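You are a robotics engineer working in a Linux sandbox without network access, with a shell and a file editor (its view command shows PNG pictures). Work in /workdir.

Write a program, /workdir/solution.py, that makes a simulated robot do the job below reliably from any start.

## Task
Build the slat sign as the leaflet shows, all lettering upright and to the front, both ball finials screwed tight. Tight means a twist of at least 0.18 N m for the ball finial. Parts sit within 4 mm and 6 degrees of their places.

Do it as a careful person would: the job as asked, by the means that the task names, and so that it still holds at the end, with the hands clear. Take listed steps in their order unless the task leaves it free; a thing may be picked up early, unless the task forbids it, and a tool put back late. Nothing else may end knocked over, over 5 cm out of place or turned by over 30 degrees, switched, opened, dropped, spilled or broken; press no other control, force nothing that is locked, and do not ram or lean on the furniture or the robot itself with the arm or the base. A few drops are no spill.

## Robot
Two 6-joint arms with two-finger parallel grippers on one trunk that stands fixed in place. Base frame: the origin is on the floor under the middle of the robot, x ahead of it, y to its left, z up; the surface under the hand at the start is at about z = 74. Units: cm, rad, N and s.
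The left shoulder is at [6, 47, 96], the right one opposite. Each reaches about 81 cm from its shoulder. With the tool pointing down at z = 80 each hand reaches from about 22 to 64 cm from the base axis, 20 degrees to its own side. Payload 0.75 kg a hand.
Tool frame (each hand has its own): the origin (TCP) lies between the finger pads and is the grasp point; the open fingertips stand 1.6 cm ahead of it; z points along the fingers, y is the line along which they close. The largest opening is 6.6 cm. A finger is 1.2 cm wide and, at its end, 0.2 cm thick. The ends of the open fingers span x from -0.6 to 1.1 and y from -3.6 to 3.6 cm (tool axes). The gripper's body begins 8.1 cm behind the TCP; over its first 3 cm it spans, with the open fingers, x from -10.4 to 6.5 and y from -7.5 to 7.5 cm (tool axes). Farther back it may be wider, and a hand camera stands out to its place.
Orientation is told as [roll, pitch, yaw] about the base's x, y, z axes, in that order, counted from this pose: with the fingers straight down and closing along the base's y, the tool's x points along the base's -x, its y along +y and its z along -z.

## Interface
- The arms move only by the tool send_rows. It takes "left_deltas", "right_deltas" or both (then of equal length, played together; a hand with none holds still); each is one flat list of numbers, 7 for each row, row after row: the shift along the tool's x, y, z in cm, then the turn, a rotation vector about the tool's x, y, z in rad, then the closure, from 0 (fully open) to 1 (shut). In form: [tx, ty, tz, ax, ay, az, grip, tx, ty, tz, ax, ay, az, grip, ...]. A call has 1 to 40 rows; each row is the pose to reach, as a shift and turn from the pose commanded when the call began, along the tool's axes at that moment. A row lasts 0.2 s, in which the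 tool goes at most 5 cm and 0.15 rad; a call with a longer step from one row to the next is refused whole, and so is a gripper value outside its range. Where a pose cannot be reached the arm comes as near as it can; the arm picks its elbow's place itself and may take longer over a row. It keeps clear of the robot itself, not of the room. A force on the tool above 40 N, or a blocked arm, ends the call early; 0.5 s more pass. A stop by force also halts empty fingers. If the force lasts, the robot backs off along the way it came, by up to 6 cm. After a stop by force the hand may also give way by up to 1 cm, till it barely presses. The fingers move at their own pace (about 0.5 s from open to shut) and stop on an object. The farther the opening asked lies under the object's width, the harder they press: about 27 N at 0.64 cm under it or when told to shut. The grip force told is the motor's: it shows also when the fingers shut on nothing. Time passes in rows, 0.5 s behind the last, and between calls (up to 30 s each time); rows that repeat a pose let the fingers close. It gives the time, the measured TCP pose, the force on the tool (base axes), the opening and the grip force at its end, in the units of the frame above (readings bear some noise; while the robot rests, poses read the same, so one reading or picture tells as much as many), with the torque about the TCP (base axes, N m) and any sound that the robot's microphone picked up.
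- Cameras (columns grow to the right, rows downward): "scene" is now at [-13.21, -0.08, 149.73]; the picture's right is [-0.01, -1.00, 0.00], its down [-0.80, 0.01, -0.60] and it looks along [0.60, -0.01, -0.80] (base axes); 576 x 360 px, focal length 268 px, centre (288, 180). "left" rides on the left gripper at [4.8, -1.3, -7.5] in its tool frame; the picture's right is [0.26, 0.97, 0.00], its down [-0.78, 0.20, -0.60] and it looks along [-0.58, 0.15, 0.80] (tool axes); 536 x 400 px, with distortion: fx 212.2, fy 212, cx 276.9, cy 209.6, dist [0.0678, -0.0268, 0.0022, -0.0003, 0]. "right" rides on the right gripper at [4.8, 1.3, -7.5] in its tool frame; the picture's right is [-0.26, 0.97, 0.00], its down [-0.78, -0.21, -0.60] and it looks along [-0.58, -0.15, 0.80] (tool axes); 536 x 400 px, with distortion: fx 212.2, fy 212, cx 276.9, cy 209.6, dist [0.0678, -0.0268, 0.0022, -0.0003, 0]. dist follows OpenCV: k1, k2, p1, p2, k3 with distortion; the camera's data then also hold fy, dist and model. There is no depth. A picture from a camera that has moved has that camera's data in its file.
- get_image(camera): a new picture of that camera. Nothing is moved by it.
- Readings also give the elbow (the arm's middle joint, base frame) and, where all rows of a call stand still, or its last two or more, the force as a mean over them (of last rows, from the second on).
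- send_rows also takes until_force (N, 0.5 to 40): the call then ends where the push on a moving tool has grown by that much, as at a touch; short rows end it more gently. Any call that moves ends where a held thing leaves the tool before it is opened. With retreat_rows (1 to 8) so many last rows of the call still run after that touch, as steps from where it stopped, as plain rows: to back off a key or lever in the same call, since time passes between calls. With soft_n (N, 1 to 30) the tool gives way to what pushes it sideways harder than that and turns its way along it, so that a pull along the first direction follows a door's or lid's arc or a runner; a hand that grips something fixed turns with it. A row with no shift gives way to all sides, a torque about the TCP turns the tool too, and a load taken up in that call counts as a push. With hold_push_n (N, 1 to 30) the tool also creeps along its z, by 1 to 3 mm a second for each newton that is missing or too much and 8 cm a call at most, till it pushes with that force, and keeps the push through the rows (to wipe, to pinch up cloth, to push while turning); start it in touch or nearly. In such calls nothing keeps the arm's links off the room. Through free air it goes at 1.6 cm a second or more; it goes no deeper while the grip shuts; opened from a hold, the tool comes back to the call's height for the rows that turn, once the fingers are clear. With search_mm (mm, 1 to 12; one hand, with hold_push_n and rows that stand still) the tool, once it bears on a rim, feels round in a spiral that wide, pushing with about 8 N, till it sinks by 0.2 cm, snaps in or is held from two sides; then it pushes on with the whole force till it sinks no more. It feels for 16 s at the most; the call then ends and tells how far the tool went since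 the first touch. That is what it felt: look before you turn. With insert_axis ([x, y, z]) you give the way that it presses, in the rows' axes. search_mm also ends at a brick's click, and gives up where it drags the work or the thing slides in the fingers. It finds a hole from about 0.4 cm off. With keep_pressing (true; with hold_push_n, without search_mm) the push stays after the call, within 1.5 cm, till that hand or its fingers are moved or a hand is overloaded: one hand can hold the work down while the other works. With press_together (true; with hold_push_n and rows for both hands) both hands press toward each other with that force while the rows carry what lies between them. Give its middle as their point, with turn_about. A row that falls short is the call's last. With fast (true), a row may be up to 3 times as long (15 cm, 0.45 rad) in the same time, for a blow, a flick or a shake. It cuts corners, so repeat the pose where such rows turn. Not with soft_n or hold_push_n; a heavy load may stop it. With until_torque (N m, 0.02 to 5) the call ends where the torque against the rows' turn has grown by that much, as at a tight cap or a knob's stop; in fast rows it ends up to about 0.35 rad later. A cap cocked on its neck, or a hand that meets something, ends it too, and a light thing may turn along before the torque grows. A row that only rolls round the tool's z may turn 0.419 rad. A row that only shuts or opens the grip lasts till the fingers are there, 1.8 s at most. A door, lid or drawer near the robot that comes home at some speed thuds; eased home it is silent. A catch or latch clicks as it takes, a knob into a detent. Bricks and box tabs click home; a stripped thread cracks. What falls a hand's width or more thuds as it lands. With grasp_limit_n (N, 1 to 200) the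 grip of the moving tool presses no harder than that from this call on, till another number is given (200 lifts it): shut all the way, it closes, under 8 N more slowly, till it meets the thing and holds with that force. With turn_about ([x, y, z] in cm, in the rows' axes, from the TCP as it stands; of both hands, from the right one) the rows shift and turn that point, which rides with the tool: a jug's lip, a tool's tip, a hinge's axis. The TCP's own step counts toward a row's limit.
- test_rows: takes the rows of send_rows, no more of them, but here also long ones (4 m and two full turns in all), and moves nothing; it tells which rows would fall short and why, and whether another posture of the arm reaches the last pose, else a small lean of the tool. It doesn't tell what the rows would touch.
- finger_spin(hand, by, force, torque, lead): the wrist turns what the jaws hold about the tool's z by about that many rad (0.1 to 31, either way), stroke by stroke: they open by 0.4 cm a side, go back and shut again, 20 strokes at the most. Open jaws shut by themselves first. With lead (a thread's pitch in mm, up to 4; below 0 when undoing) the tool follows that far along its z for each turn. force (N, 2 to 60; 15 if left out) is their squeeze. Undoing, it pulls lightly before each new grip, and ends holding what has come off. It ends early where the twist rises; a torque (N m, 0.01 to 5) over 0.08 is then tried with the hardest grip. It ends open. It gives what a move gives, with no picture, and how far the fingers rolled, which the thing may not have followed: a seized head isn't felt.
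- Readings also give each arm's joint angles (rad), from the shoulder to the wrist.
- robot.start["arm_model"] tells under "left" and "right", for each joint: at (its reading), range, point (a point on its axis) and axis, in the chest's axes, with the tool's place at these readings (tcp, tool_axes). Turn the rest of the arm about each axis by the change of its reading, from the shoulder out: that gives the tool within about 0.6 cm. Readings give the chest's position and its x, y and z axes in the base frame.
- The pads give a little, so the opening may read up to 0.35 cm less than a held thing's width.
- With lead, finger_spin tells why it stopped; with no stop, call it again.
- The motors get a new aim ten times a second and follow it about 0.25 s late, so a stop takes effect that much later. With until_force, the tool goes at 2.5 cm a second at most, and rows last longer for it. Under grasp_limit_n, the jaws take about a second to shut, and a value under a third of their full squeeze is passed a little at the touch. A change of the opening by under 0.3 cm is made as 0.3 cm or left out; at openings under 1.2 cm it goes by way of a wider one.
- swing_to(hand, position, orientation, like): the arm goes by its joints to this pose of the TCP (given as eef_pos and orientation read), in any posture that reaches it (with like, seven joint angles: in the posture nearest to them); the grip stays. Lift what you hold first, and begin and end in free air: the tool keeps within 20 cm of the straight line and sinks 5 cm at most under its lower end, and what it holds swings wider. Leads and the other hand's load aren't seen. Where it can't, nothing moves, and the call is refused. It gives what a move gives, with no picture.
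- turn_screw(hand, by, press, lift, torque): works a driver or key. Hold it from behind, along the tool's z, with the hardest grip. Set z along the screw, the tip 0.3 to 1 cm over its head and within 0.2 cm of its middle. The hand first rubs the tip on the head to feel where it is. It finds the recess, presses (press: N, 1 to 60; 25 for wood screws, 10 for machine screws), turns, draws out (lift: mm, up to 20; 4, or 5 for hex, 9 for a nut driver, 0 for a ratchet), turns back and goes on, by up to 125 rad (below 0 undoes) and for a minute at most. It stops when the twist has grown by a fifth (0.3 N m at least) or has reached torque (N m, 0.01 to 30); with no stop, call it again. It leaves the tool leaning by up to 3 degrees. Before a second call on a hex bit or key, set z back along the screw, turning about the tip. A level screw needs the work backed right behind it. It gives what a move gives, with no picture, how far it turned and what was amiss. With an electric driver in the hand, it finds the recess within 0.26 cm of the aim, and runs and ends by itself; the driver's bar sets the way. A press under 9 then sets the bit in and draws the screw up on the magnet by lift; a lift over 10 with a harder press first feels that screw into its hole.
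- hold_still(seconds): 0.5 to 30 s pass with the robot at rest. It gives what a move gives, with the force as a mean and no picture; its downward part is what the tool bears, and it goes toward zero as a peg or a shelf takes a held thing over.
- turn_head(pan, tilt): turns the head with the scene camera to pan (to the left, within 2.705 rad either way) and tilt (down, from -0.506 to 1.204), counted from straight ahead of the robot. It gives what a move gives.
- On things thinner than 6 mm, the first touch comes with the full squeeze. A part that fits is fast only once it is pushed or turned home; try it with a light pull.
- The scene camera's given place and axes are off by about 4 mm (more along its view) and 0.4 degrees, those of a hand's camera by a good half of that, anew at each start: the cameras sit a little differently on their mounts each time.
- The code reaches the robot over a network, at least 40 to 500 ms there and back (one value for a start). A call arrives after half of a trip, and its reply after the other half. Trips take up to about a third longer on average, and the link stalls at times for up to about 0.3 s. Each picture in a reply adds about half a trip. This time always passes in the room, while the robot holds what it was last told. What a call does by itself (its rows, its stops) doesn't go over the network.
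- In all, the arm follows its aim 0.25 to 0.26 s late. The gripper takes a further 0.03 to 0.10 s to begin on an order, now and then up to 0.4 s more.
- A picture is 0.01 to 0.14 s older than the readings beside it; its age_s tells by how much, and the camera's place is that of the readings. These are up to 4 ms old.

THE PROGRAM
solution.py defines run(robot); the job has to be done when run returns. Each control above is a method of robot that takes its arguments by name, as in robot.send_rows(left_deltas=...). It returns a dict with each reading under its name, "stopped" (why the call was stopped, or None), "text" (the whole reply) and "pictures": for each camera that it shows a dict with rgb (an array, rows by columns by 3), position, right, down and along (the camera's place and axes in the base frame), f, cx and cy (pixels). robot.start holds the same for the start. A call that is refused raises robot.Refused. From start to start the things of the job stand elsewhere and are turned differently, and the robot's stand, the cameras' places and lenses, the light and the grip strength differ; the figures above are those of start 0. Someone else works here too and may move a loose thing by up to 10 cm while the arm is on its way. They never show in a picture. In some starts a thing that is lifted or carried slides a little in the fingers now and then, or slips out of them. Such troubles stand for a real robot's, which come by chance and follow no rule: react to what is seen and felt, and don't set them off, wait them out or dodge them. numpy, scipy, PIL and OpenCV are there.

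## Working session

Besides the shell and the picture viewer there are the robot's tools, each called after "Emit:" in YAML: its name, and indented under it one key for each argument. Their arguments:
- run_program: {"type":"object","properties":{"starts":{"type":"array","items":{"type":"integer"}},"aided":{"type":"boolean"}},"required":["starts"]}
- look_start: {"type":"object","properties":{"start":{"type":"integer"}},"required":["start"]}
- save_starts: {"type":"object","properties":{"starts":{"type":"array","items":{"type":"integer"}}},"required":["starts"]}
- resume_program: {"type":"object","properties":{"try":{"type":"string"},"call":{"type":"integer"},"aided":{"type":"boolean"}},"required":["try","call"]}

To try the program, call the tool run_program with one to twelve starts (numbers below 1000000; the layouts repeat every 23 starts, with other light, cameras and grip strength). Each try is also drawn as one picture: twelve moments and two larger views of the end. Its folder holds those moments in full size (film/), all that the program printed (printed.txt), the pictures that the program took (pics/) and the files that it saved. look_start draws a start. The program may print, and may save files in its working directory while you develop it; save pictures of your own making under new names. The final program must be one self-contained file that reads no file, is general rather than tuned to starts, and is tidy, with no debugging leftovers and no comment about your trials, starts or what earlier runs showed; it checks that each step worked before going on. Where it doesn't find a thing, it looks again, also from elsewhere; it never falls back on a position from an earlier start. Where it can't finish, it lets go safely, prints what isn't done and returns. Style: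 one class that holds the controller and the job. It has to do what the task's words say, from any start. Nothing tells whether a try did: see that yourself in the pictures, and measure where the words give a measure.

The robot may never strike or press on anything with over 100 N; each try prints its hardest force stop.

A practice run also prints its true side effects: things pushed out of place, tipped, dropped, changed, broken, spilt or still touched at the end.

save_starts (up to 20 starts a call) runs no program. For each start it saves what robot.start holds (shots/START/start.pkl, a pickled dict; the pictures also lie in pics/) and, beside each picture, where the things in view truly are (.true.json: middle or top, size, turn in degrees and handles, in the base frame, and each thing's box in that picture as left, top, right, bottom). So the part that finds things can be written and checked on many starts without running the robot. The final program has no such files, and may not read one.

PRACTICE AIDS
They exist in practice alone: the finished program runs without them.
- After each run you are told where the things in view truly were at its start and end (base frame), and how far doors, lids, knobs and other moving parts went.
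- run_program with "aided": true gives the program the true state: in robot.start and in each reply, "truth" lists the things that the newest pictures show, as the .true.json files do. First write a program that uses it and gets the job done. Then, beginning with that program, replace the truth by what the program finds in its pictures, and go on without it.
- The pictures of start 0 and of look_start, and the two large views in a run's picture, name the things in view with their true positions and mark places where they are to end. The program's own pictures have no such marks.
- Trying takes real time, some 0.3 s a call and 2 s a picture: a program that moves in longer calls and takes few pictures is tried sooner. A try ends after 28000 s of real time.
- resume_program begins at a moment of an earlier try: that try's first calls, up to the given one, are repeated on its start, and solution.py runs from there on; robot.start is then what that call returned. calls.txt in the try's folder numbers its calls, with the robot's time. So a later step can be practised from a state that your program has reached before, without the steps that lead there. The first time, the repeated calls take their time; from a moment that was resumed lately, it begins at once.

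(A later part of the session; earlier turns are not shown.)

```bash
cd /workdir; cat src/55_find.py src/57_handle.py src/60_haul.py
```

```text
    # ------------------------------------------------------------------------- finding things

    def free_arms(self):
        return [arm for arm in self.arms if not arm.held]

    def nearest(self, arms, place):
        return min(arms, key=lambda arm: length(arm.base.world[:3, 3] - place))

    def lookouts(self):
        """Yields views of the whole work: the head's, then a few from each free hand."""
        yield self.picture()
        for arm in self.free_arms():
            for x, y, z, heading, lean in LOOKOUTS:
                tool = shift(x, y * arm.side, z) @ leaning(heading * arm.side * DEG, lean * DEG)
                if self.travel(arm, self.posture(arm, tool)):
                    yield self.picture(arm)
            self.park(arm)

    def survey(self):
        """Finds the kit from the head, then learns each arm's errors from what its camera sees."""
        for arm in self.arms:
            self.observe(arm.view, arm.fingers)
        for arm in self.arms:
            self.anchor(arm, inv(arm.shoulder) @ pose((24, 52 * arm.side, 107), DOWN))
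        self.read(self.robot.turn_head(pan=0, tilt=0.85))
        things = [self.spacer_rack, self.slat_rack, self.foot, self.post_rack, self.star_rack,
                  self.leaflet, self.rail, *self.finials]
        for view in self.lookouts():
            if view.camera is self.scene or self.observe(view, self.parts):
                for thing in things:
                    if not thing.known:
                        self.find(view, thing)
                self.read_labels(view)
        missing = [thing.name for thing in things if not thing.known]
        require(not missing, f"the {', '.join(missing)} could not be found")
        require(len(self.slats[0].colour) == len(self.stars[0].colour) == 1,
                "the colours are not clear")
        self.surroundings.shape = surroundings_shape(self.slat_rack.world[1, 3] + 11)

    def read_labels(self, view):
        if self.foot.known:
            self.read_label(view)
        for rack, parts, colours in ((self.slat_rack, self.slats, SLATS),
                                     (self.star_rack, self.stars, STARS)):
            if rack.known and len(parts[0].colour) > 1:
                self.name_colours(view, parts, colours)

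    def views_round(self, place, distances=(22, 29)):
        """Yields views of a place from the nearest free hand, twice, and from the head."""
        heading, lean, spin, distance = grid(np.arange(0, 360, 30) * DEG, [0, 0.25, 0.5, 0.75],
                                             np.arange(4) * np.pi / 2, distances)
        eyes = pose(place) @ leaning(heading, lean, spin) @ shift(z=-distance) @ turn(Y, 20 * DEG)
        arm = self.nearest(self.free_arms(), place)
        self.park(arm.other)
        postures = self.posture(arm, eyes @ pose(-arm.lens[:3, 3]))
        for _ in range(2):
            costs = 8 * lean + 0.1 * distance + 5 * self.random.random(len(lean))
            if any(self.travel(arm, postures[i])
                   for i in self.choose(arm, postures[:, None], costs, 2, 3, count=4)):
                self.grip(arm, OPEN)
                yield self.picture(arm)
        self.park(arm)
        yield self.picture()

    def kin(self, part):
        """The parts that stand on the same thing as this one."""
        return [other for other in self.parts if lineage(other)[-1] is lineage(part)[-1]]

    def shows(self, view, part, least=0.42):
        """Tells whether a view shows a part in its place, by its edges and its colour."""
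        if not among(part, self.observe(view, self.kin(part), least=least)):
            return False
        points = [point * (1, 0, 1) - 0.25 * Z for point, _, weight in part.probes if weight > 0]
        tints = self.tints_at(view, part, points) if part.colour else None
        if tints is not None and likeness(tints, part.colour[0]).mean() < 0.7: print('   colour', part.name, likeness(tints, part.colour[0]).mean(), np.median(tints, 0)) #D
        return tints is None or likeness(tints, part.colour[0]).mean() > 0.3

    def spot(self, part):
        """Looks for a part in its place, and round there; tells whether it was found."""
        place = apply(part.world, part.shape.middle)
        if among(self.foot, lineage(part.parent)):
            if any(self.shows(view, part, 0.5) for view in self.views_round(place)):
                return True
        for view in self.views_round(place):
            if part.parent and len(self.kin(part)) > 1 and not self.observe(view, self.kin(part)):
                self.find(view, lineage(part)[-1], 12)
            if self.shows(view, part, 0.5) or self.find(view, part, 12, part is not self.foot):
                if part.world[2, 2] < 0.95:
                    place = apply(part.world, part.shape.middle)
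                    self.find(next(self.views_round(place, (17, 23))), part, 3, True)
                return True
        return False

    def seek(self, part):
        """Makes sure where a part is. If it is not near its last place, it is sought all over."""
        finds = (self.find(view, part, None, part is not self.foot) for view in self.lookouts())
        require(self.spot(part) or any(found and self.spot(part) for found in finds),
                f"the {part.name} is lost")
        print('#', self.robot.n(), 'sought', part.name, twist(part.world), part.parent and part.parent.name) #D

    # ------------------------------------------------------------------------ taking the parts

    def hover(self, arm, tool, distance):
        """Goes to about this far behind a tool pose."""
        inward = unit((arm.base.world - tool)[:3, 3] * (1, 1, 0))
        draw, rise = grid([0, 2, 4, 7], [0, 3, -2])
        tools = pose(np.outer(draw, inward) + np.outer(rise, Z)) @ tool @ shift(z=-distance)
        postures = self.posture(arm, tools)
        return any(self.travel(arm, postures[i]) for i in self.choose(
            arm, postures[:, None], draw + np.abs(rise), 0.3, count=3, ignore=[self.surroundings]))

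    def come_near(self, arm, part, tool, opening):
        """Nears a part in two stages, and checks at each that it is still there."""
        self.part = part
        self.park(arm.other)
        self.grip(arm, opening)
        self.unsettle(lineage(part)[-1], 0.5 * NUDGE)
        for distance in (11, 4.5):
            require(self.hover(arm, tool(), distance), f"there is no way to the {part.name}")
            seen = self.shows(self.picture(arm), part)
            print('#', self.robot.n(), 'near' if seen else 'NOT SEEN', part.name, distance, self.shares) #D
            require(seen, f"the {part.name} is not where it was")

    def placings(self, arm, part, ways, opening, seats, costs, rises, **options):
        """The cheapest of these seats and ways of holding at which a hand can set a part down.

        It returns {cost: (seat, way)}. The costs come as a row for each seat.
        """
        seat, way = grid(np.arange(len(seats)), np.arange(len(ways)))
        tools = seats[seat, None] @ ways[way]
        ups = shift(z=np.outer((rises + np.zeros(len(seats)))[seat], [0.15, 0.4, 0.7, 1]))
        paths = self.posture(arm, np.concatenate([tools, ups @ tools[:, 2:]], 1))
        best = self.choose(arm, paths, costs.ravel(), enough=0.6, width=opening,
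                           ignore=[part, self.surroundings, *arm.other.body], **options)
        return {cost + 1e-9 * i: (seat[i], way[i]) for i, cost in best.items()}

    def plan(self, parts, seats, costs, rises, need=0.1):
        """The best (arm, part, hold, seat) to take one of these parts to a seat, or None.

        If there is no other way, the fingers may brush what lies beside the part.
        """
        options = {}
        for arm, part in itertools.product(self.arms, parts):
            for holds in part.holds:
                tools, opening = part.world @ holds.taken, holds.opening[0]
                tools = np.concatenate([tools, shift(z=holds.lift[0]) @ tools[:, 2:]], 1)
                takes = self.choose(
                    arm, self.posture(arm, tools), holds.cost, need, enough=0.3, count=200,
                    width=opening, ignore=[self.surroundings, *arm.other.body])
                if takes:
                    holds, totals = some(holds, [*takes]), np.add.outer(costs, [*takes.values()])
                    for cost, (seat, way) in self.placings(
                            arm, part, holds.held, opening, seats, totals, rises).items():
                        options[cost] = arm, part, some(holds, way), seats[seat]
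        if not options:
            return self.plan(parts, seats, costs, rises, -0.35) if need > 0 else None
        arm, part, hold, _ = options[min(options)]; self.cost = min(options); print('plan', part.name, arm.name, twist(hold.taken[2] @ pose(TIP)), min(options)) #D
        return options[min(options)]

    def seats_in_reach(self, arm, seats, costs, rises):
        """The best few of these seats for a held part, as it now lies in the hand."""
        part, hold = arm.held, arm.hold
        ways = hold.held @ inv(hold.held[2]) @ inv(part.world) @ arm.hand.world
        best = self.placings(arm, part, ways[None], hold.opening, seats, costs, rises,
                             need=-0.25, stretch=0.04, count=6)
        return [seat for seat, _ in best.values()]

    def close_on(self, arm, part, hold):
        """Goes the last bit to a part and grips it."""
        _, before, grasp = part.world @ hold.taken
        self.settle(arm, arm.hand, before, [TIP], 0.1)
        for _ in range(2):
            tip = apply(arm.hand.world, TIP)
            if length(self.slide(arm, apply(grasp, TIP) - tip, tip)) < 0.15:
                break
        arm.hold = hold
        self.grip(arm, 0)
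        print('take', part.name, arm.name, 'short', apply(grasp, TIP) - apply(arm.hand.world, TIP), 'width', arm.width, self.reply[arm.name + '_grasp_force']) #D
        require(abs(arm.width + 0.15 - hold.width) < 0.4, f"the fingers missed the {part.name}")

    def take(self, arm, part, hold):
        """Grips a part and lifts it till it is seen to be clear of its place."""
        def lowest():
            return apply(part.world, part.shape.points)[:, 2].min()

        self.come_near(arm, part, lambda: part.world @ hold.taken[2], hold.opening)
        self.close_on(arm, part, hold)
        level, part.home = lowest() + hold.lift, (part.parent, part.rest)
        pads = hold.held[2] @ hold.pads
        off = twist(inv(part.world @ pads) @ arm.hand.world @ hold.pads) * (1, 0, 1, 0, 1, 0)
        self.put(arm.grasp, hold.pads, SLIP + hold.roll, arm.hand)
        self.put(part, inv(pads @ untwist(off)), 0, arm.grasp)
        arm.held = part
        for _ in range(3):
            if lowest() < level - 1:
                self.slide(arm, (level - lowest()) * Z, pace=0.8)
                self.look(arm, [part])
                print('#', self.robot.n(), 'held', arm.width, twist(arm.grasp.rest), self.shares) #D

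    def let_go(self, arm):
        """Opens the fingers and draws them off what they hold."""
        hold, arm.hold, arm.held = arm.hold, None, None
        self.grip(arm, hold.opening)
        self.slide(arm, arm.hand.world[:3, :3] @ (inv(hold.held[2]) @ hold.held[0])[:3, 3], pace=1)

    def draw_out(self, arm):
        """Raises a held part till it is clear, tilted if need be. If it cannot, it lets go."""
        part, (tilt, rise) = arm.held, grid([0, 0.15, -0.15, 0.3, -0.3], np.arange(25.0))
        tools = shift(z=rise) @ part.world @ turn(Y, tilt) @ inv(part.world) @ arm.hand.world
        best = self.choose(arm, self.posture(arm, tools)[:, None], rise + 40 * np.abs(tilt), 0.2,
                           stretch=0.04, ignore=[self.surroundings, *arm.other.body])
        if best:
            self.steer(arm, tools[min(best)])
        else:
            self.put(part, part.world, 0)
            part.known = False
            self.let_go(arm)

    def flaws(self, part, arms, places):
        """How far a part at these places is in the foot's way, or beyond these arms' easy reach."""
        points = apply(places, part.shape.balls[:, :3])
        spans = np.min([length((points.mean(1) - arm.base.world[:3, 3])[:, :2]) for arm in arms], 0)
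        return (np.maximum(22 - np.abs(points[..., 1] - SITE[1]).min(1), 0)
                + np.maximum(points[..., 0].max(1) - 46, 0) + np.maximum(spans - 50, 0)), spans

    def berths(self, part, arms, stances, need=1.8, worst=np.inf):
        """The free places on the table for a part in these stances, and their costs."""
        x, y, yaw = grid(np.arange(24, 50, 2.0), np.arange(-44, 42, 2.0), np.arange(12) * np.pi / 6)
        seats = np.concatenate(upright(x, y, TABLE, yaw) @ stances[:, None])
        room = gaps(apply(seats, part.shape.balls[:, :3]), self.obstacles(part)).min(1)
        flaws, spans = self.flaws(part, arms, seats)
        good = (room > need) & (flaws < worst)
        costs = 5 * flaws + 0.2 * spans * (flaws > 0) + 0.2 * np.maximum(32 - seats[:, 0, 3], 0)
        return seats[good], (costs - room.clip(max=6) - 3 * room.clip(max=3.2))[good]

    def set_down(self, arm, seats, costs):
        """Sets a held part down at one of these places."""
        part = arm.held
        grasp = inv(part.world) @ arm.hand.world
        reached = (seats[k] for k in self.seats_in_reach(arm, seats, costs, 3)
                   if self.travel(arm, self.posture(arm, shift(z=4) @ seats[k] @ grasp)))
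        seat = next(reached, None)
        require(seat is not None, f"there is no way to set the {part.name} down")
        self.look(arm, [part])
        self.settle(arm, part, shift(z=1) @ seat, [0 * Z], 0.4)
        self.slide(arm, ((seat - part.world)[2, 3] - 0.1) * Z, free=False)
        self.lay(part, part.world, 0.2)
        self.let_go(arm)
        print('set', part.name, xyt(seat), xyt(part.world)) #D
        require(self.shows(self.picture(arm), part), f"the {part.name} did not stay put")

    def move(self, part, seats, costs):
        """Takes a part to one of these places on the table."""
        self.part, plan = part, self.plan([part], seats, costs, 3)
        require(plan, f"no hand can take the {part.name}")
        self.take(*plan[:3])
        self.set_down(plan[0], seats, costs)

    def set_aside(self, part, arms):
        """Stands a part out of the foot's way, where one of these arms reaches it well.

        If no hand can take it all the way, it goes in stages.
        """
        self.empty_hands()
        for _ in range(6):
            worst = self.flaws(part, arms, part.world[None])[0] - 2
            seats, costs = self.berths(part, arms, part.stances[:1], 3.2, worst)
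            if not len(seats):
                return
            self.move(part, seats, costs)

    def empty_hands(self):
        """Puts down what the hands hold, in whatever stance they can, if need be on one end."""
        for arm, pitch in itertools.product(self.arms, (0, 0.4, -0.4, 0.8, -0.8)):
            if arm.held:
                rests = stances(arm.held.shape, turn(Y, pitch) @ arm.held.stances[:3])
                seats, costs = self.berths(arm.held, [arm], np.r_[rests, shift(z=1.2) @ rests])
                costs = costs + 20 * (seats[:, 2, 3] - seats[:, 2, 2])
                if self.seats_in_reach(arm, seats, costs, 3):
                    self.set_down(arm, seats, costs)
        require(len(self.free_arms()) == 2, "there is no place to put a part down")

    def clear_way(self):
        """Sets the rail aside, and each finial on the side of the arm that is to screw it on."""
        self.finials.sort(key=lambda part: -part.world[1, 3])
        self.persist(self.set_aside, self.rail, self.arms)
        self.persist(self.set_aside, self.finials[1], [self.right])
        self.persist(self.set_aside, self.finials[0], [self.left])

    # ----------------------------------------------------------------------- hauling the foot

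    def chart(self):
        """Works out what it costs to haul the foot to the site, from each place by each hole."""
        counts = 35, 33, 49
        places = CHART_CORNER + CHART_CELL * np.stack(grid(*map(np.arange, counts)), 1)
        frames = upright(*places.T[:2], TABLE, places[:, 2])
        others = self.obstacles(self.foot)
        floor = np.stack(grid(np.arange(0, 90, 0.5), np.arange(-45, 45, 0.5), TABLE + 1.3), 1)
        free = np.minimum(gaps(floor, others), gaps(floor - Z, others)).reshape(180, 180)
        free -= 0.5 * distance_transform_edt(free < 0)
        rim = np.stack(grid(np.linspace(-11.5, 11.5, 13), np.linspace(-4.25, 4.25, 5), 0), 1)
        rim = rim[(np.abs(rim[:, 0]) > 11) | (np.abs(rim[:, 1]) > 4)]
        cells = (2 * apply(frames, rim) + 90 * Y).T[:2]
        room = map_coordinates(free, cells, order=1, mode="nearest")
        crowding = 3 * np.maximum(2 - room.min(0).reshape(counts), 0) ** 2.5
        holes = apply(frames, np.outer([-1, 1], POST_X * X))
        spans = np.min([length((holes - arm.base.world[:3, 3])[..., :2]).T
                        for arm in self.free_arms()], 0)
        tolls = 1 + crowding + 0.3 * np.maximum(spans - 64, 0).reshape(2, *counts) ** 2
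        values = [np.minimum(unrest(places).reshape(counts) + crowding, 500)] * 2
        for k in [0, 1] * 45:
            ends, risks = hauled(places[:, None], 2 * k - 1, HAULS[:12])
            onward = (charted(tolls[k] + values[k], ends) + risks).min(1).reshape(counts)
            values[k] = np.minimum(values[k], onward)
            values[1 - k] = np.minimum(values[1 - k], values[k] + tolls[k] + 4)
        return SimpleNamespace(crowding=crowding, tolls=tolls, values=values)

    def next_haul(self, chart, pinned, slack):
        """The hole to draw next and the places that the foot is to pass, or None if it may stay."""
        start = np.r_[self.foot.world[:2, 3], yaw_of(self.foot.world)][None]
        steps = np.stack(grid(HAULS[:-1], HAULS, HAULS))
        least, best = (unrest(start) + charted(chart.crowding, start))[0] - slack, None
        for k, hole in enumerate((-1, 1)):
            places, costs = [start], (hole != pinned) * (charted(chart.tolls[k], start) + 4)
            for step in steps:
                ends, risks = hauled(places[-1], hole, step)
                costs = costs + (charted(chart.tolls[k], ends) + risks - 0.3) * np.abs(step) / 3
                places.append(ends)
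            costs += np.minimum(charted(chart.values[k], ends),
                                unrest(ends) + charted(chart.crowding, ends))
            costs += 0.3 * np.abs(np.diff(steps, axis=0)).sum(0) / 3
            if costs.min() < least:
                x, y, yaw = np.array([at[costs.argmin()] for at in places[1:3]]).T
                least, best = costs.min(), (hole, upright(x, y, TABLE, yaw))
        return best

    def pin(self, arm, foot, hole, spin):
        """The tool's poses with its shut fingertips in a hole of the foot, corner to corner."""
        tips = (foot @ shift(hole * POST_X, 0, FOOT_HEIGHT - 0.55))[..., :3, 3]
        out = (tips - arm.base.world[:3, 3]) * (1, 1, 0)
        lean = np.arcsin(np.clip((length(out) - 56) / 22, 0, 0.8))
        return (pose(tips, rot(np.cross(unit(out), Z) * lean[..., None]))
                @ leaning(yaw_of(foot) + spin, 0) @ pose(0.15 * X - TIP))

    def hook(self, hole, way):
        """Sets shut fingertips into a hole of the foot; returns the arm and its spin."""
        foot, spins, options = self.foot, (np.arange(4) + 0.5) * np.pi / 2, {}
        for arm in self.free_arms():
            tools = self.pin(arm, np.array([foot.world, *way]), hole, spins[:, None])
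            paths = self.posture(arm, np.concatenate([shift(z=1.2) @ tools[:, :1], tools], 1))
            costs = 8 * paths[:, -1, 1] + np.abs(paths[:, -1, 5])
            for i, cost in self.choose(arm, paths, costs, enough=0.3, width=0, ignore=[
                    foot, *arm.other.body]).items():
                options[cost] = arm, spins[i]
        require(options, "no hand reaches the foot")
        arm, spin = options[min(options)]
        self.come_near(arm, foot, lambda: self.pin(arm, foot.world, hole, spin), OPEN)
        self.grip(arm, 0)
        for x, y in (0, 0), (0.25, 0), (0.1, 0.25), (0.1, -0.25), (-0.25, 0), (0.45, 0):
            goal = self.pin(arm, foot.world, hole, spin) @ shift(x, y)
            self.settle(arm, arm.hand, shift(z=1) @ goal, [TIP], 0.08)
            self.slide(arm, -Z, free=False)
            self.press(arm, -PIN_PRESS * Z)
            if self.look(arm, [foot]) and self.is_hooked(arm, hole):
                print('hooked', x, y) #D
                return arm, spin
            self.unhook(arm)
        raise RuntimeError("the fingertips did not get into the foot")

    def is_hooked(self, arm, hole):
        tip = apply(inv(self.foot.world) @ arm.hand.world, TIP) - (hole * POST_X, 0, FOOT_HEIGHT)
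        return length(tip[:2]) < 0.8 and tip[2] < -0.05

    def unhook(self, arm):
        self.press(arm, 0 * Z)
        self.slide(arm, 3 * Z, pace=1)

    def haul_foot(self):
        """The foot is too wide to grip. It is drawn to the site by its holes, one at a time."""
        foot, chart, hooked, pinned, friction = self.foot, self.chart(), None, 0, 10.0
        for count in range(45):
            hole, way = self.next_haul(chart, pinned if hooked else 0, 2 + 0.3 * count) or (0, None)
            if hooked:
                arm, spin = hooked
                path = hole == pinned and self.posture(arm, self.pin(arm, way, hole, spin))
                if hole != pinned or not self.choose(arm, path[None], 0, -0.3, stretch=0.03,
                                                     ignore=[foot]):
                    hooked = self.unhook(arm)
            if not hole:
                return
            if not hooked:
                hooked, pinned = self.hook(hole, way), hole
                continue
            start, goal = apply(np.array([foot.world, way[-1]]), [hole * POST_X * X])[:, 0]
            self.follow(arm, path, 0.7, friction * unit(goal - start) - PIN_PRESS * Z)
            step = (apply(arm.hand.world, TIP) - start) * (1, 1, 0)
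            friction = np.clip(friction + 3 * (goal - start - step) @ unit(goal - start), 3, 20)
            place = np.r_[foot.world[:2, 3], yaw_of(foot.world)]
            for _ in range(4):
                place, _ = hauled(place, hole, (step[0] + 1j * step[1]) / 4)
            self.lay(foot, upright(*place[:2], TABLE, place[2]), 0.7)
            print('haul', hole, arm.name, goal - start, step, friction, xyt(foot.world)) #D
            if not (self.look(arm, [foot]) and self.is_hooked(arm, hole)):
                hooked = self.unhook(arm)
                self.seek(foot)
            print('   ', xyt(foot.world), apply(inv(self.foot.world) @ arm.hand.world, TIP), self.reply[arm.name + '_ft_force']) #D
        raise RuntimeError("the foot did not get to the site")
```

```bash
cd /workdir; cat src/70_job.py
```

```text
    # ---------------------------------------------------------------------- fitting the parts

    def doubt_after_look(self, arm, part, joint):
        """The variance that an arm's picture would leave in how a part lies to its supports."""
        nodes = [part, *joint.supports]
        motions = np.array([self.motion(node) for node in nodes]) - self.motion(arm.camera)
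        misses = np.concatenate([
            np.c_[np.eye(3), np.cross(place, np.eye(3))] * [[1], [1], [0.5]]
            @ (motions[0] - motions[1 + np.argmin([gaps(place, [node]) for node in nodes[1:]])])
            for place in apply(part.world, joint.points)])
        marks, rows = marks_of(arm.view, nodes, self.blockers()), np.zeros((0, len(self.cov)))
        if len(marks.owner):
            rows = np.einsum("nk,nka,nam->nm", marks.normals * np.sqrt(marks.trust)[:, None],
                             trace(arm.view, marks)[1], motions[marks.owner], optimize=True)
        across = misses @ self.cov @ rows.T
        return np.trace(misses @ self.cov @ misses.T - across @ np.linalg.solve(
            np.eye(len(rows)) + rows @ self.cov @ rows.T, across.T))

    def vantages(self, arm, part, joint):
        """Postures for an arm, sorted by how well they show a part, also once it has entered."""
        holder, stops, goal = arm.other, [arm.other.q], part.world
        if holder.held:
            goal = shift(z=joint.path[-1][2]) @ self.entry(joint)
            stops.append(self.posture(holder, goal @ inv(part.world) @ holder.hand.world))
        places = apply((part.world + goal) / 2, joint.points)
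        aim, heading, lean, spin, distance = grid(
            np.arange(len(places) + 1), np.arange(0, 360, 20) * DEG, np.arange(40, 90, 15) * DEG,
            np.arange(4) * np.pi / 2, [14, 18, 23])
        targets = np.r_[places, [places.mean(0)]][aim]
        eyes = pose(targets) @ leaning(heading, lean, spin) @ shift(z=-distance)
        postures = self.posture(arm, eyes @ turn(Y, 12 * DEG) @ pose(-arm.lens[:3, 3]))
        costs = (0.1 * distance + 0.5 * np.abs(postures[:, [3, 5]]).sum(1)
                 + 3 * self.random.random(len(aim))
                 + np.maximum(10 - gaps(eyes[:, :3, 3], [part, *joint.supports]), 0))
        options = list(self.choose(arm, postures[:, None], costs, need=1.2, enough=2, count=30))
        postures = postures[options]
        q, cov, doubts = arm.q, self.cov.copy(), np.zeros(len(postures))
        for node in (arm.hand, holder.hand):
            self.loosen(node, WOBBLE)
        for holder.q, (k, arm.q) in itertools.product(stops, enumerate(postures)):
            self.refresh()
            crowded = self.clearance(arm, arm.q)[0] < 0.5
            doubts[k] += self.doubt_after_look(arm, part, joint) + crowded
        arm.q, holder.q, self.cov = q, stops[0], cov
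        self.refresh()
        if options: print('vantage', np.sqrt(np.sort(doubts)[[0, len(doubts) // 2]] / len(places) / len(stops)) * 10, [round(v[options[np.argmin(doubts)]]) for v in (aim, heading / DEG, lean / DEG, spin / DEG, distance)]) #D
        return postures[np.argsort(doubts)]

    def misses(self, part, joint, frame):
        """How far the points of a part that count lie from their places at a frame, in its axes."""
        return apply(inv(frame) @ part.world, joint.points) - joint.points

    def watch(self, arm, part, joint):
        """Looks at a part and its supports; tells whether they show as expected."""
        for post in self.posts:
            if among(post, joint.supports):
                self.loosen(post, [0, 0, 0, 0.002, 0.002, 0])
        seen = self.look(arm, [part, *joint.supports])
        print('#', self.robot.n(), 'seen', len(seen), self.misses(part, joint, joint.seat() @ joint.way).round(2).tolist(), doubt(self, part, joint.supports[0])[:3] * 10, self.shares) #D
        return among(part, seen) and len(seen) > 1

    def rounds(self, arm, part, joint):
        """Takes an arm to a few of the best vantages in turn."""
        best = self.vantages(arm, part, joint)[:12]
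        return itertools.islice((q for q in best if self.travel(arm, q)), 4)

    def entry(self, joint, tilted=False):
        """The pose at which a part begins to go in; a strip goes in tilted, with one end first."""
        entry = pose(joint.dither) @ joint.seat() @ shift(z=joint.depth) @ joint.way
        return entry @ joint.flip @ joint.tilt @ joint.flip if tilted else entry

    def lies_well(self, arm):
        """Tells whether a held part has not turned much between the pads."""
        return abs(twist(arm.grasp.rest)[4]) < 0.4

    def seats_of(self, joint):
        """The poses in which a part may be let go, their costs, and the way down to each."""
        drops = joint.ways[:, 2, 3]
        return joint.seat() @ joint.ways, 3 * drops, joint.rise - drops

    def choose_way(self, arm, joint):
        """Settles which way round a held part goes in, and from how high it is let go."""
        seats = self.lies_well(arm) and self.seats_in_reach(arm, *self.seats_of(joint))
        if not seats:
            self.empty_hands()
        require(seats, "a part lay askew in the hand")
        way = joint.ways[seats[0]]
        joint.way, joint.drop = pose(axes=way[:3, :3]), way[2, 3]

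    def carry(self, arm, part, joint):
        """Carries a part to over its entry, with a look at how it lies in the hand."""
        self.choose_way(arm, joint)
        joint.flip = flips = turn(Z, [0, np.pi])
        tools = self.entry(joint, True) @ inv(part.world) @ arm.hand.world
        best = self.posture(arm, shift(z=joint.over) @ tools)[:, 2].argmax()
        joint.flip = flips[best]
        goals = self.posture(arm, shift(z=joint.over + np.array([3.5, 2.2, 1.2])) @ tools[best])
        require(any(self.travel(arm, goal) for goal in goals),
                f"there is no way to place the {part.name}")
        self.loosen(arm.grasp, SLIP)
        self.unsettle(self.foot, 0.5 * NUDGE)
        self.watch(arm, part, joint)

    def line_up(self, arm, part, joint):
        """Brings a part over its entry while the other hand watches; returns its miss, if seen."""
        def over():
            return shift(z=joint.over) @ self.entry(joint, True)

        if not any(self.watch(arm.other, part, joint) for _ in self.rounds(arm.other, part, joint)):
            return None
        for _ in range(4):
            require(self.lies_well(arm), f"the {part.name} turned in the hand")
            self.settle(arm, part, over(), joint.points, 0.7 * joint.play, 0.015)
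            self.watch(arm, part, joint)
            if not self.watch(arm.other, part, joint):
                return None
            miss = length(self.misses(part, joint, over())[:, :2]).max()
            if miss < joint.play:
                break
        return miss

    def thread(self, arm, part, joint):
        """Moves a part along the path into its place; returns how much too high it stays.

        The path sways to spread the posts, and the more so if they lean toward each other.
        """
        tops = [apply(post.world, POST_HEIGHT * Z) for post in self.posts]
        narrow = np.clip(POST_X - length(tops[1] - tops[0]) / 2, 0, 0.3)
        start = apply(self.entry(joint, True), joint.points).mean(0)
        axes = (self.entry(joint) @ joint.flip)[:3, :3]
        for point in joint.path:
            goal = start + axes @ (point + narrow * (point[0] > 0) * X)
            for _ in range(1 if point is joint.path[-1] else 3):
                middle = apply(part.world, joint.points).mean(0)
                short = self.slide(arm, goal - middle, middle, 0.25, free=False)
                print('   path', short, self.reply[arm.name + '_ft_force']) #D
                if length(short * (1, 1, 0.4)) < 0.14:
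                    break
        return -short[2]

    def has_caught(self, arm, finial):
        """Tries a finial with a short pull. If the rail comes along, it is pushed back."""
        self.slide(arm, 0.6 * Z, free=False)
        view, cov = self.picture(arm.other), self.cov.copy()
        self.loosen(self.rail, [0, 0, 0.3, 0, 0.03, 0])
        fit, self.cov = self.best_fit(view, [self.rail]), cov
        end = apply(inv(self.rail.world), finial.world[:3, 3]) * X
        print('pull', fit and (fit.shares, apply(untwist(fit.errors[self.rail.slot]), end)), self.reply[arm.name + '_ft_force']) #D
        if not fit or apply(untwist(fit.errors[self.rail.slot]), end)[2] < 0.22:
            return False
        self.slide(arm, -0.7 * Z, free=False)
        return True

    def enter(self, arm, part, joint):
        """Starts a part into its place. Tight fits are first seen from two sides.

        After two misses, the aim wanders round the place in a spiral.
        """
        self.grip(arm.other, OPEN)
        unseen, part.home = 0, (joint.parent, inv(joint.parent.world) @ joint.seat() @ joint.way)
        for attempt in range(12):
            spread = np.clip(0.05 * (joint.tries - 1), 0, 0.15)
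            joint.dither = spread * rot(2.4 * joint.tries * Z)[0]
            miss = self.line_up(arm, part, joint)
            unseen = unseen + 1 if miss is None else 0
            require(unseen < 2, f"the {part.name} and its place do not show")
            if unseen or miss > 3 * joint.play or (attempt == 0 and joint.play < 0.07):
                continue
            short = self.thread(arm, part, joint)
            self.loosen(arm.grasp, SLIP)
            seen = self.watch(arm.other, part, joint)
            misses = self.misses(part, joint, self.entry(joint))
            print('in', attempt, -misses[:, 2]) #D
            if (seen and short < 0.6 and -misses[:, 2].max() > min(0.4, 0.7 * joint.depth)
                    and length(misses[:, :2]).max() < 0.6):
                return
            if among(part, self.finials) and self.has_caught(arm, part):
                return
            joint.tries += 1
            depth = max(-self.misses(part, joint, self.entry(joint))[:, 2].min(), 0)
            self.slide(arm, (depth + joint.over + 0.3 - 0.3 * joint.path[-1][2]) * Z, free=False)
        raise RuntimeError(f"the {part.name} does not go in")

    def seat(self, arm, part, joint):
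        """Lowers a part that has entered, pushes it home or lets it slide there, and checks it."""
        goal = joint.seat() @ joint.way @ shift(z=joint.drop)
        if joint.over > STUD:
            self.park(arm.other)
            self.steer(arm, shift(z=0.4) @ goal @ inv(part.world) @ arm.hand.world)
        middle = apply(part.world, joint.points).mean(0)
        self.slide(arm, (apply(goal, joint.points).mean(0) - middle) * Z, middle, 0.3, free=False)
        print('down', self.reply[arm.name + '_ft_force'], self.misses(part, joint, goal).round(2).tolist()) #D
        if joint.push:
            self.press(arm, -joint.push * Z, middle)
            print('push', self.reply[arm.name + '_ft_force'], self.misses(part, joint, goal).round(2).tolist()) #D
            self.press(arm, -2 * Z, middle)
        self.loosen(arm.grasp, SLIP)
        self.watch(arm, part, joint)
        print('home', self.misses(part, joint, goal).round(2).tolist()) #D
        require(self.misses(part, joint, goal)[:, 2].max() < min(0.65 * joint.depth, 2.5),
                f"the {part.name} stuck on its way")
        rest = inv(joint.parent.world) @ joint.seat() @ joint.way
        self.put(part, rest, joint.sigma, joint.parent)
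        self.let_go(arm)
        require(any(self.shows(self.picture(arm), part) for _ in self.rounds(arm, part, joint)),
                f"the {part.name} is not in its place")
        print('after', twist(inv(joint.seat() @ joint.way) @ part.world) * np.repeat([1, 1 / DEG], 3)) #D

    def restage(self, part, joint):
        """Moves a part, if possible to a place from which a hand can take it to its joint."""
        self.part, seat = part, None
        seats, costs = self.berths(part, self.arms, part.stances[:3])
        for count in range(400, 4000, 150):
            few = self.random.permutation(np.argsort(costs)[:count])[:80]
            plan = self.plan([part], seats[few], costs[few], 3)
            if plan:
                part.world = seat = plan[3]
                onward = self.plan([part], *self.seats_of(joint))
                self.refresh()
                if onward:
                    break
        require(seat is not None, f"no hand can take the {part.name}")
        self.move(part, seat[None], np.zeros(1))

    def mount(self, parts, joint):
        """Sets one of these parts in its place and returns it; goes on where a mishap left off."""
        for part in parts:
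            if part.parent is joint.parent:
                return part
        if len(self.free_arms()) == 2:
            plan = self.plan(parts, *self.seats_of(joint))
            if not plan:
                self.restage(parts[0], joint)
                plan = self.plan(parts, *self.seats_of(joint))
            require(plan, f"no hand can take the {parts[0].name} to its place")
            self.take(*plan[:3])
        arm, = (arm for arm in self.arms if arm.held)
        self.carry(arm, self.part, joint)
        self.enter(arm, self.part, joint)
        self.seat(arm, self.part, joint)
        return self.part

    def steady(self, arm, post):
        """Grips a post of the sign from outside."""
        holds, = post.holds
        best = self.choose(arm, self.posture(arm, post.world @ holds.held), holds.cost,
                           width=holds.opening[0])
        require(best, "no hand can hold the sign")
        hold = some(holds, *best)
        self.grip(arm, hold.opening)
        require(self.hover(arm, post.world @ hold.held[2], 5) and self.look(arm, [post, self.foot]),
                "there is no way to hold the sign")
        self.close_on(arm, post, hold)

    def regrip(self, arm, finial, bear):
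        """Rolls the open fingers back, and shuts them round the axis of a finial on its stud.

        Till the thread has surely caught, the hand is to bear down on it lightly.
        """
        def miss():
            return apply(finial.world, BALL) - arm.hand.world[:3, 3]

        self.grip(arm, 5.2)
        if length(miss()[:2]) > 0.6 and miss()[2] > -2:
            self.slide(arm, 3 * Z)
        self.roll(arm, arm.side * arm.q[5] - STROKE / 2)
        self.loosen(self.foot, [0.05, 0.05, 0, 0, 0, 0.004])
        self.loosen(finial.parent, [0, 0, 0, 0.003, 0.003, 0])
        self.loosen(finial, [0.02, 0.02, 0.1, 0.003, 0.003, 0])
        if not among(finial, self.look(arm, [finial, finial.parent, self.rail])):
            return False
        for _ in range(4):
            if length(miss() * (1, 1, 0.5)) > 0.12:
                self.slide(arm, miss())
        self.grip(arm, 0)
        if bear:
            self.send(arm, shift(z=[-0.4]) @ arm.aim)
        print('#', self.robot.n(), 'regrip', miss(), arm.width, finial.rest[2, 3] - POST_HEIGHT - RAIL_HEIGHT, self.shares) #D
        return arm.width > 2.2

    def stroke(self, arm, idle):
        """Rolls the wrist on till its range ends, the twist is ample or the grip slips.

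        It returns the greatest twist over the idle torques, read while the finial ran freely.
        """
        twists, peak, left = [0.0], 0.0, STROKE
        while left > 0.2 and peak < AMPLE_TWIST:
            step = 0.3 if twists[-1] < 0.06 else 0.07
            if step > 0.1:
                start = arm.hand.world[:3, 3]
            done = self.roll(arm, step)
            torque = -arm.hand.world[:3, 2] @ self.reply[arm.name + "_torque"]
            if step > 0.1:
                idle.append(torque)
            twists.append(torque - min(np.median(idle), MOST_IDLE))
            peak = max(peak, np.mean(twists[-2:]))
            left = min(left - step, 1.5 if peak > 0.15 else STROKE)
            if not done or twists[-1] < peak - 0.12 or length(arm.hand.world[:3, 3] - start) > 0.25:
                break
        print('   stroke', peak, np.median(idle), arm.q[5], np.array(twists[1:]) if peak > 0.07 else '', arm.hand.world[:3, 3] - start) #D
        return peak

    def screw(self, finial):
        """Turns a finial tight stroke by stroke, while the other hand holds the sign."""
        far, = (post for post in self.posts if post is not finial.parent)
        arm = self.nearest(self.arms, finial.world[:3, 3])
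        self.park(arm.other)
        goal = self.posture(arm, finial.world @ pose(BALL + 4 * Z, DOWN))
        require(self.travel(arm, np.r_[goal[:5], arm.side * STROKE / 2]),
                "no hand reaches the finial from above")
        self.steady(arm.other, far)
        idle, peaks, failures = [], [0.0], 0
        while (len(peaks) < 18 and failures < 4 and max(peaks) < AMPLE_TWIST
               and (np.array(peaks) > 0.15).sum() < 4):
            if self.regrip(arm, finial, len(peaks) < 3):
                peaks.append(self.stroke(arm, idle))
            else:
                failures += 1
        self.grip(arm, 5.2)
        self.slide(arm, 4 * Z, pace=1)
        self.let_go(arm.other)
        require(max(peaks) > TIGHT + 0.01, "a finial is not tight")

    def gate(self):
        """The frame midway between the tops of the two posts."""
        left, right = sorted((apply(post.world, POST_HEIGHT * Z) for post in self.posts),
                             key=lambda point: point @ self.foot.world[:3, 0])
        return upright(*(left + right) / 2, np.arctan2(*(right - left)[1::-1]))

    def steps(self):
        """The leaflet's steps, each as the parts that will do and the joint for one of them."""
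        def joint(parent, seat, depth, points, play, sigma, over=0.4, **extra):
            return SimpleNamespace(**{
                "parent": parent, "seat": seat, "depth": depth, "points": np.array(points, float),
                "play": play, "sigma": sigma, "supports": [parent], "ways": np.eye(4)[None],
                "over": over, "rise": depth + over + 2, "tilt": np.eye(4), "path": [-Z],
                "push": 0, "tries": 0, "dither": 0 * Z, **extra})

        foot, rail, flips = self.foot, self.rail, turn(Z, [0, np.pi])
        for x, yaw in ((-POST_X, 0), (POST_X, np.pi)):
            yield self.posts, joint(
                foot, lambda: foot.world @ upright(x, 0, FOOT_HEIGHT, yaw), TENON, [-TENON * Z],
                0.06, [0.03, 0.03, 0.05, 0.01, 0.01, 0.02], push=12)
        depth, drops = POST_HEIGHT, shift(z=np.arange(0.2, 13, 0.7))
        either_way = np.concatenate(drops[:, None] @ flips)
        for slat in self.slats:
            for parts, height, ways in ((self.spacers, SPACER_HEIGHT, either_way),
                                        ([slat], SLAT_HEIGHT, drops)):
                yield parts, joint(
                    foot, lambda: self.gate() @ shift(z=-depth), depth, [-8.4 * X, 8.4 * X], 0.12,
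                    [0.1, 0.1, 0.2, 0.015, 0.015, 0.004], supports=self.posts, ways=ways,
                    over=STUD + 0.4, tilt=shift(8.4) @ turn(Y, 4 * DEG) @ shift(-8.4),
                    path=[(0, 0, 0.6), (-0.3, 0, -0.4), (0.28, 0, -0.7), (0.25, 0, -2.1)])
                depth -= height
        yield [rail], joint(
            foot, self.gate, STUD, [-POST_X * X, POST_X * X], 0.08,
            [0.1, 0.1, 0.1, 0.01, 0.005, 0.008], supports=self.posts, ways=flips, push=8)
        for post, finial in zip(sorted(self.posts, key=lambda p: -p.world[1, 3]), self.finials):
            yield [finial], joint(
                post, lambda: post.world @ shift(z=POST_HEIGHT + STUD - 0.3), 0.3, [0 * Z], 0.06,
                [0.05, 0.05, 0.2, 0.01, 0.01, 0], supports=[post, rail], over=0.3, path=[-0.55 * Z],
                ways=turn(Z, np.arange(8) * np.pi / 4))
        for star, x in zip(self.stars, (-STAR_PITCH, 0, STAR_PITCH)):
            yield [star], joint(
                rail, lambda: self.front(rail) @ shift(x, 0, RAIL_HEIGHT), 1.1, [-1.1 * Z], 0.05,
                [0.03, 0.03, 0.1, 0.02, 0.02, 0.04], over=0.25, path=[-0.85 * Z], push=10)

    def front(self, part):
        """The frame of a part that is the same both ways round, turned to face as the foot does."""
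        return part.world @ turn(Z, np.pi * (part.world[:3, 0] @ self.foot.world[:3, 0] < 0))

    def build(self, parts, joint):
        """Does one step of the leaflet."""
        if not self.built and not self.children(self.foot):
            self.haul_foot()
            save(self, 'haul'); print('foot', xyt(self.foot.world)) #D
        part = self.mount([part for part in parts if not among(part, self.built)], joint)
        if among(part, self.finials):
            save(self, f'on{len(self.built)}') #D
            self.screw(part)
        self.built.append(part)
        save(self, f'{len(self.built)}') #D

    def draw_back(self):
        for arm in self.free_arms():
            if arm.hold:
                self.let_go(arm)
        for arm in self.arms:
            if arm.held:
                self.draw_out(arm)
        for arm in self.arms + self.arms[:1]:
            if self.park(arm):
                self.anchor(arm, arm.aim)

    def recover(self):
        """Draws the hands back after a mishap, and makes sure of the foot and the part in work."""
        self.draw_back()
        for part in self.built:
            self.loosen(part, [0.05, 0.05, 0, 0.008, 0.008, 0])
        if self.part is not self.foot and not any(arm.held for arm in self.arms):
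            self.seek(self.part)
        if not self.built or any(arm.held for arm in self.arms):
            self.seek(self.foot)

    def persist(self, step, *arguments):
        """Runs a step, and after a mishap runs it again, a few times."""
        for attempt in range(6):
            self.stops = 0
            try:
                if attempt:
                    self.recover()
                return step(*arguments)
            except (RuntimeError, self.robot.Refused) as error:
                trouble = str(error)
                print('#', self.robot.n(), 'TROUBLE', trouble); save(self, f'trouble{self.robot.n()}') #D
        raise RuntimeError(trouble)

    def assemble(self):
        done = len(self.built) #D
        for parts, joint in self.steps():
            if (done := done - 1) >= 0: continue #D
            self.persist(self.build, parts, joint)

    def work(self):
        try:
            self.survey()
            save(self, 'survey') #D
            self.clear_way()
            save(self, 'clear') #D
            self.assemble()
            print("The sign is built.")
        except Exception as error:
            print(traceback.format_exc()) #D
            save(self, 'fail') #D
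            left = [part.name for part in self.parts[1:] if not among(part, self.built)]
            print(f"The sign is not finished: {error}. Still to be done: {', '.join(left)}.")
        for step in (self.draw_back, self.empty_hands, self.draw_back):
            try:
                step()
            except Exception as error:
                print(f"On leaving the work: {error}.")


def run(robot):
    SignBuilder(robot).work()
```

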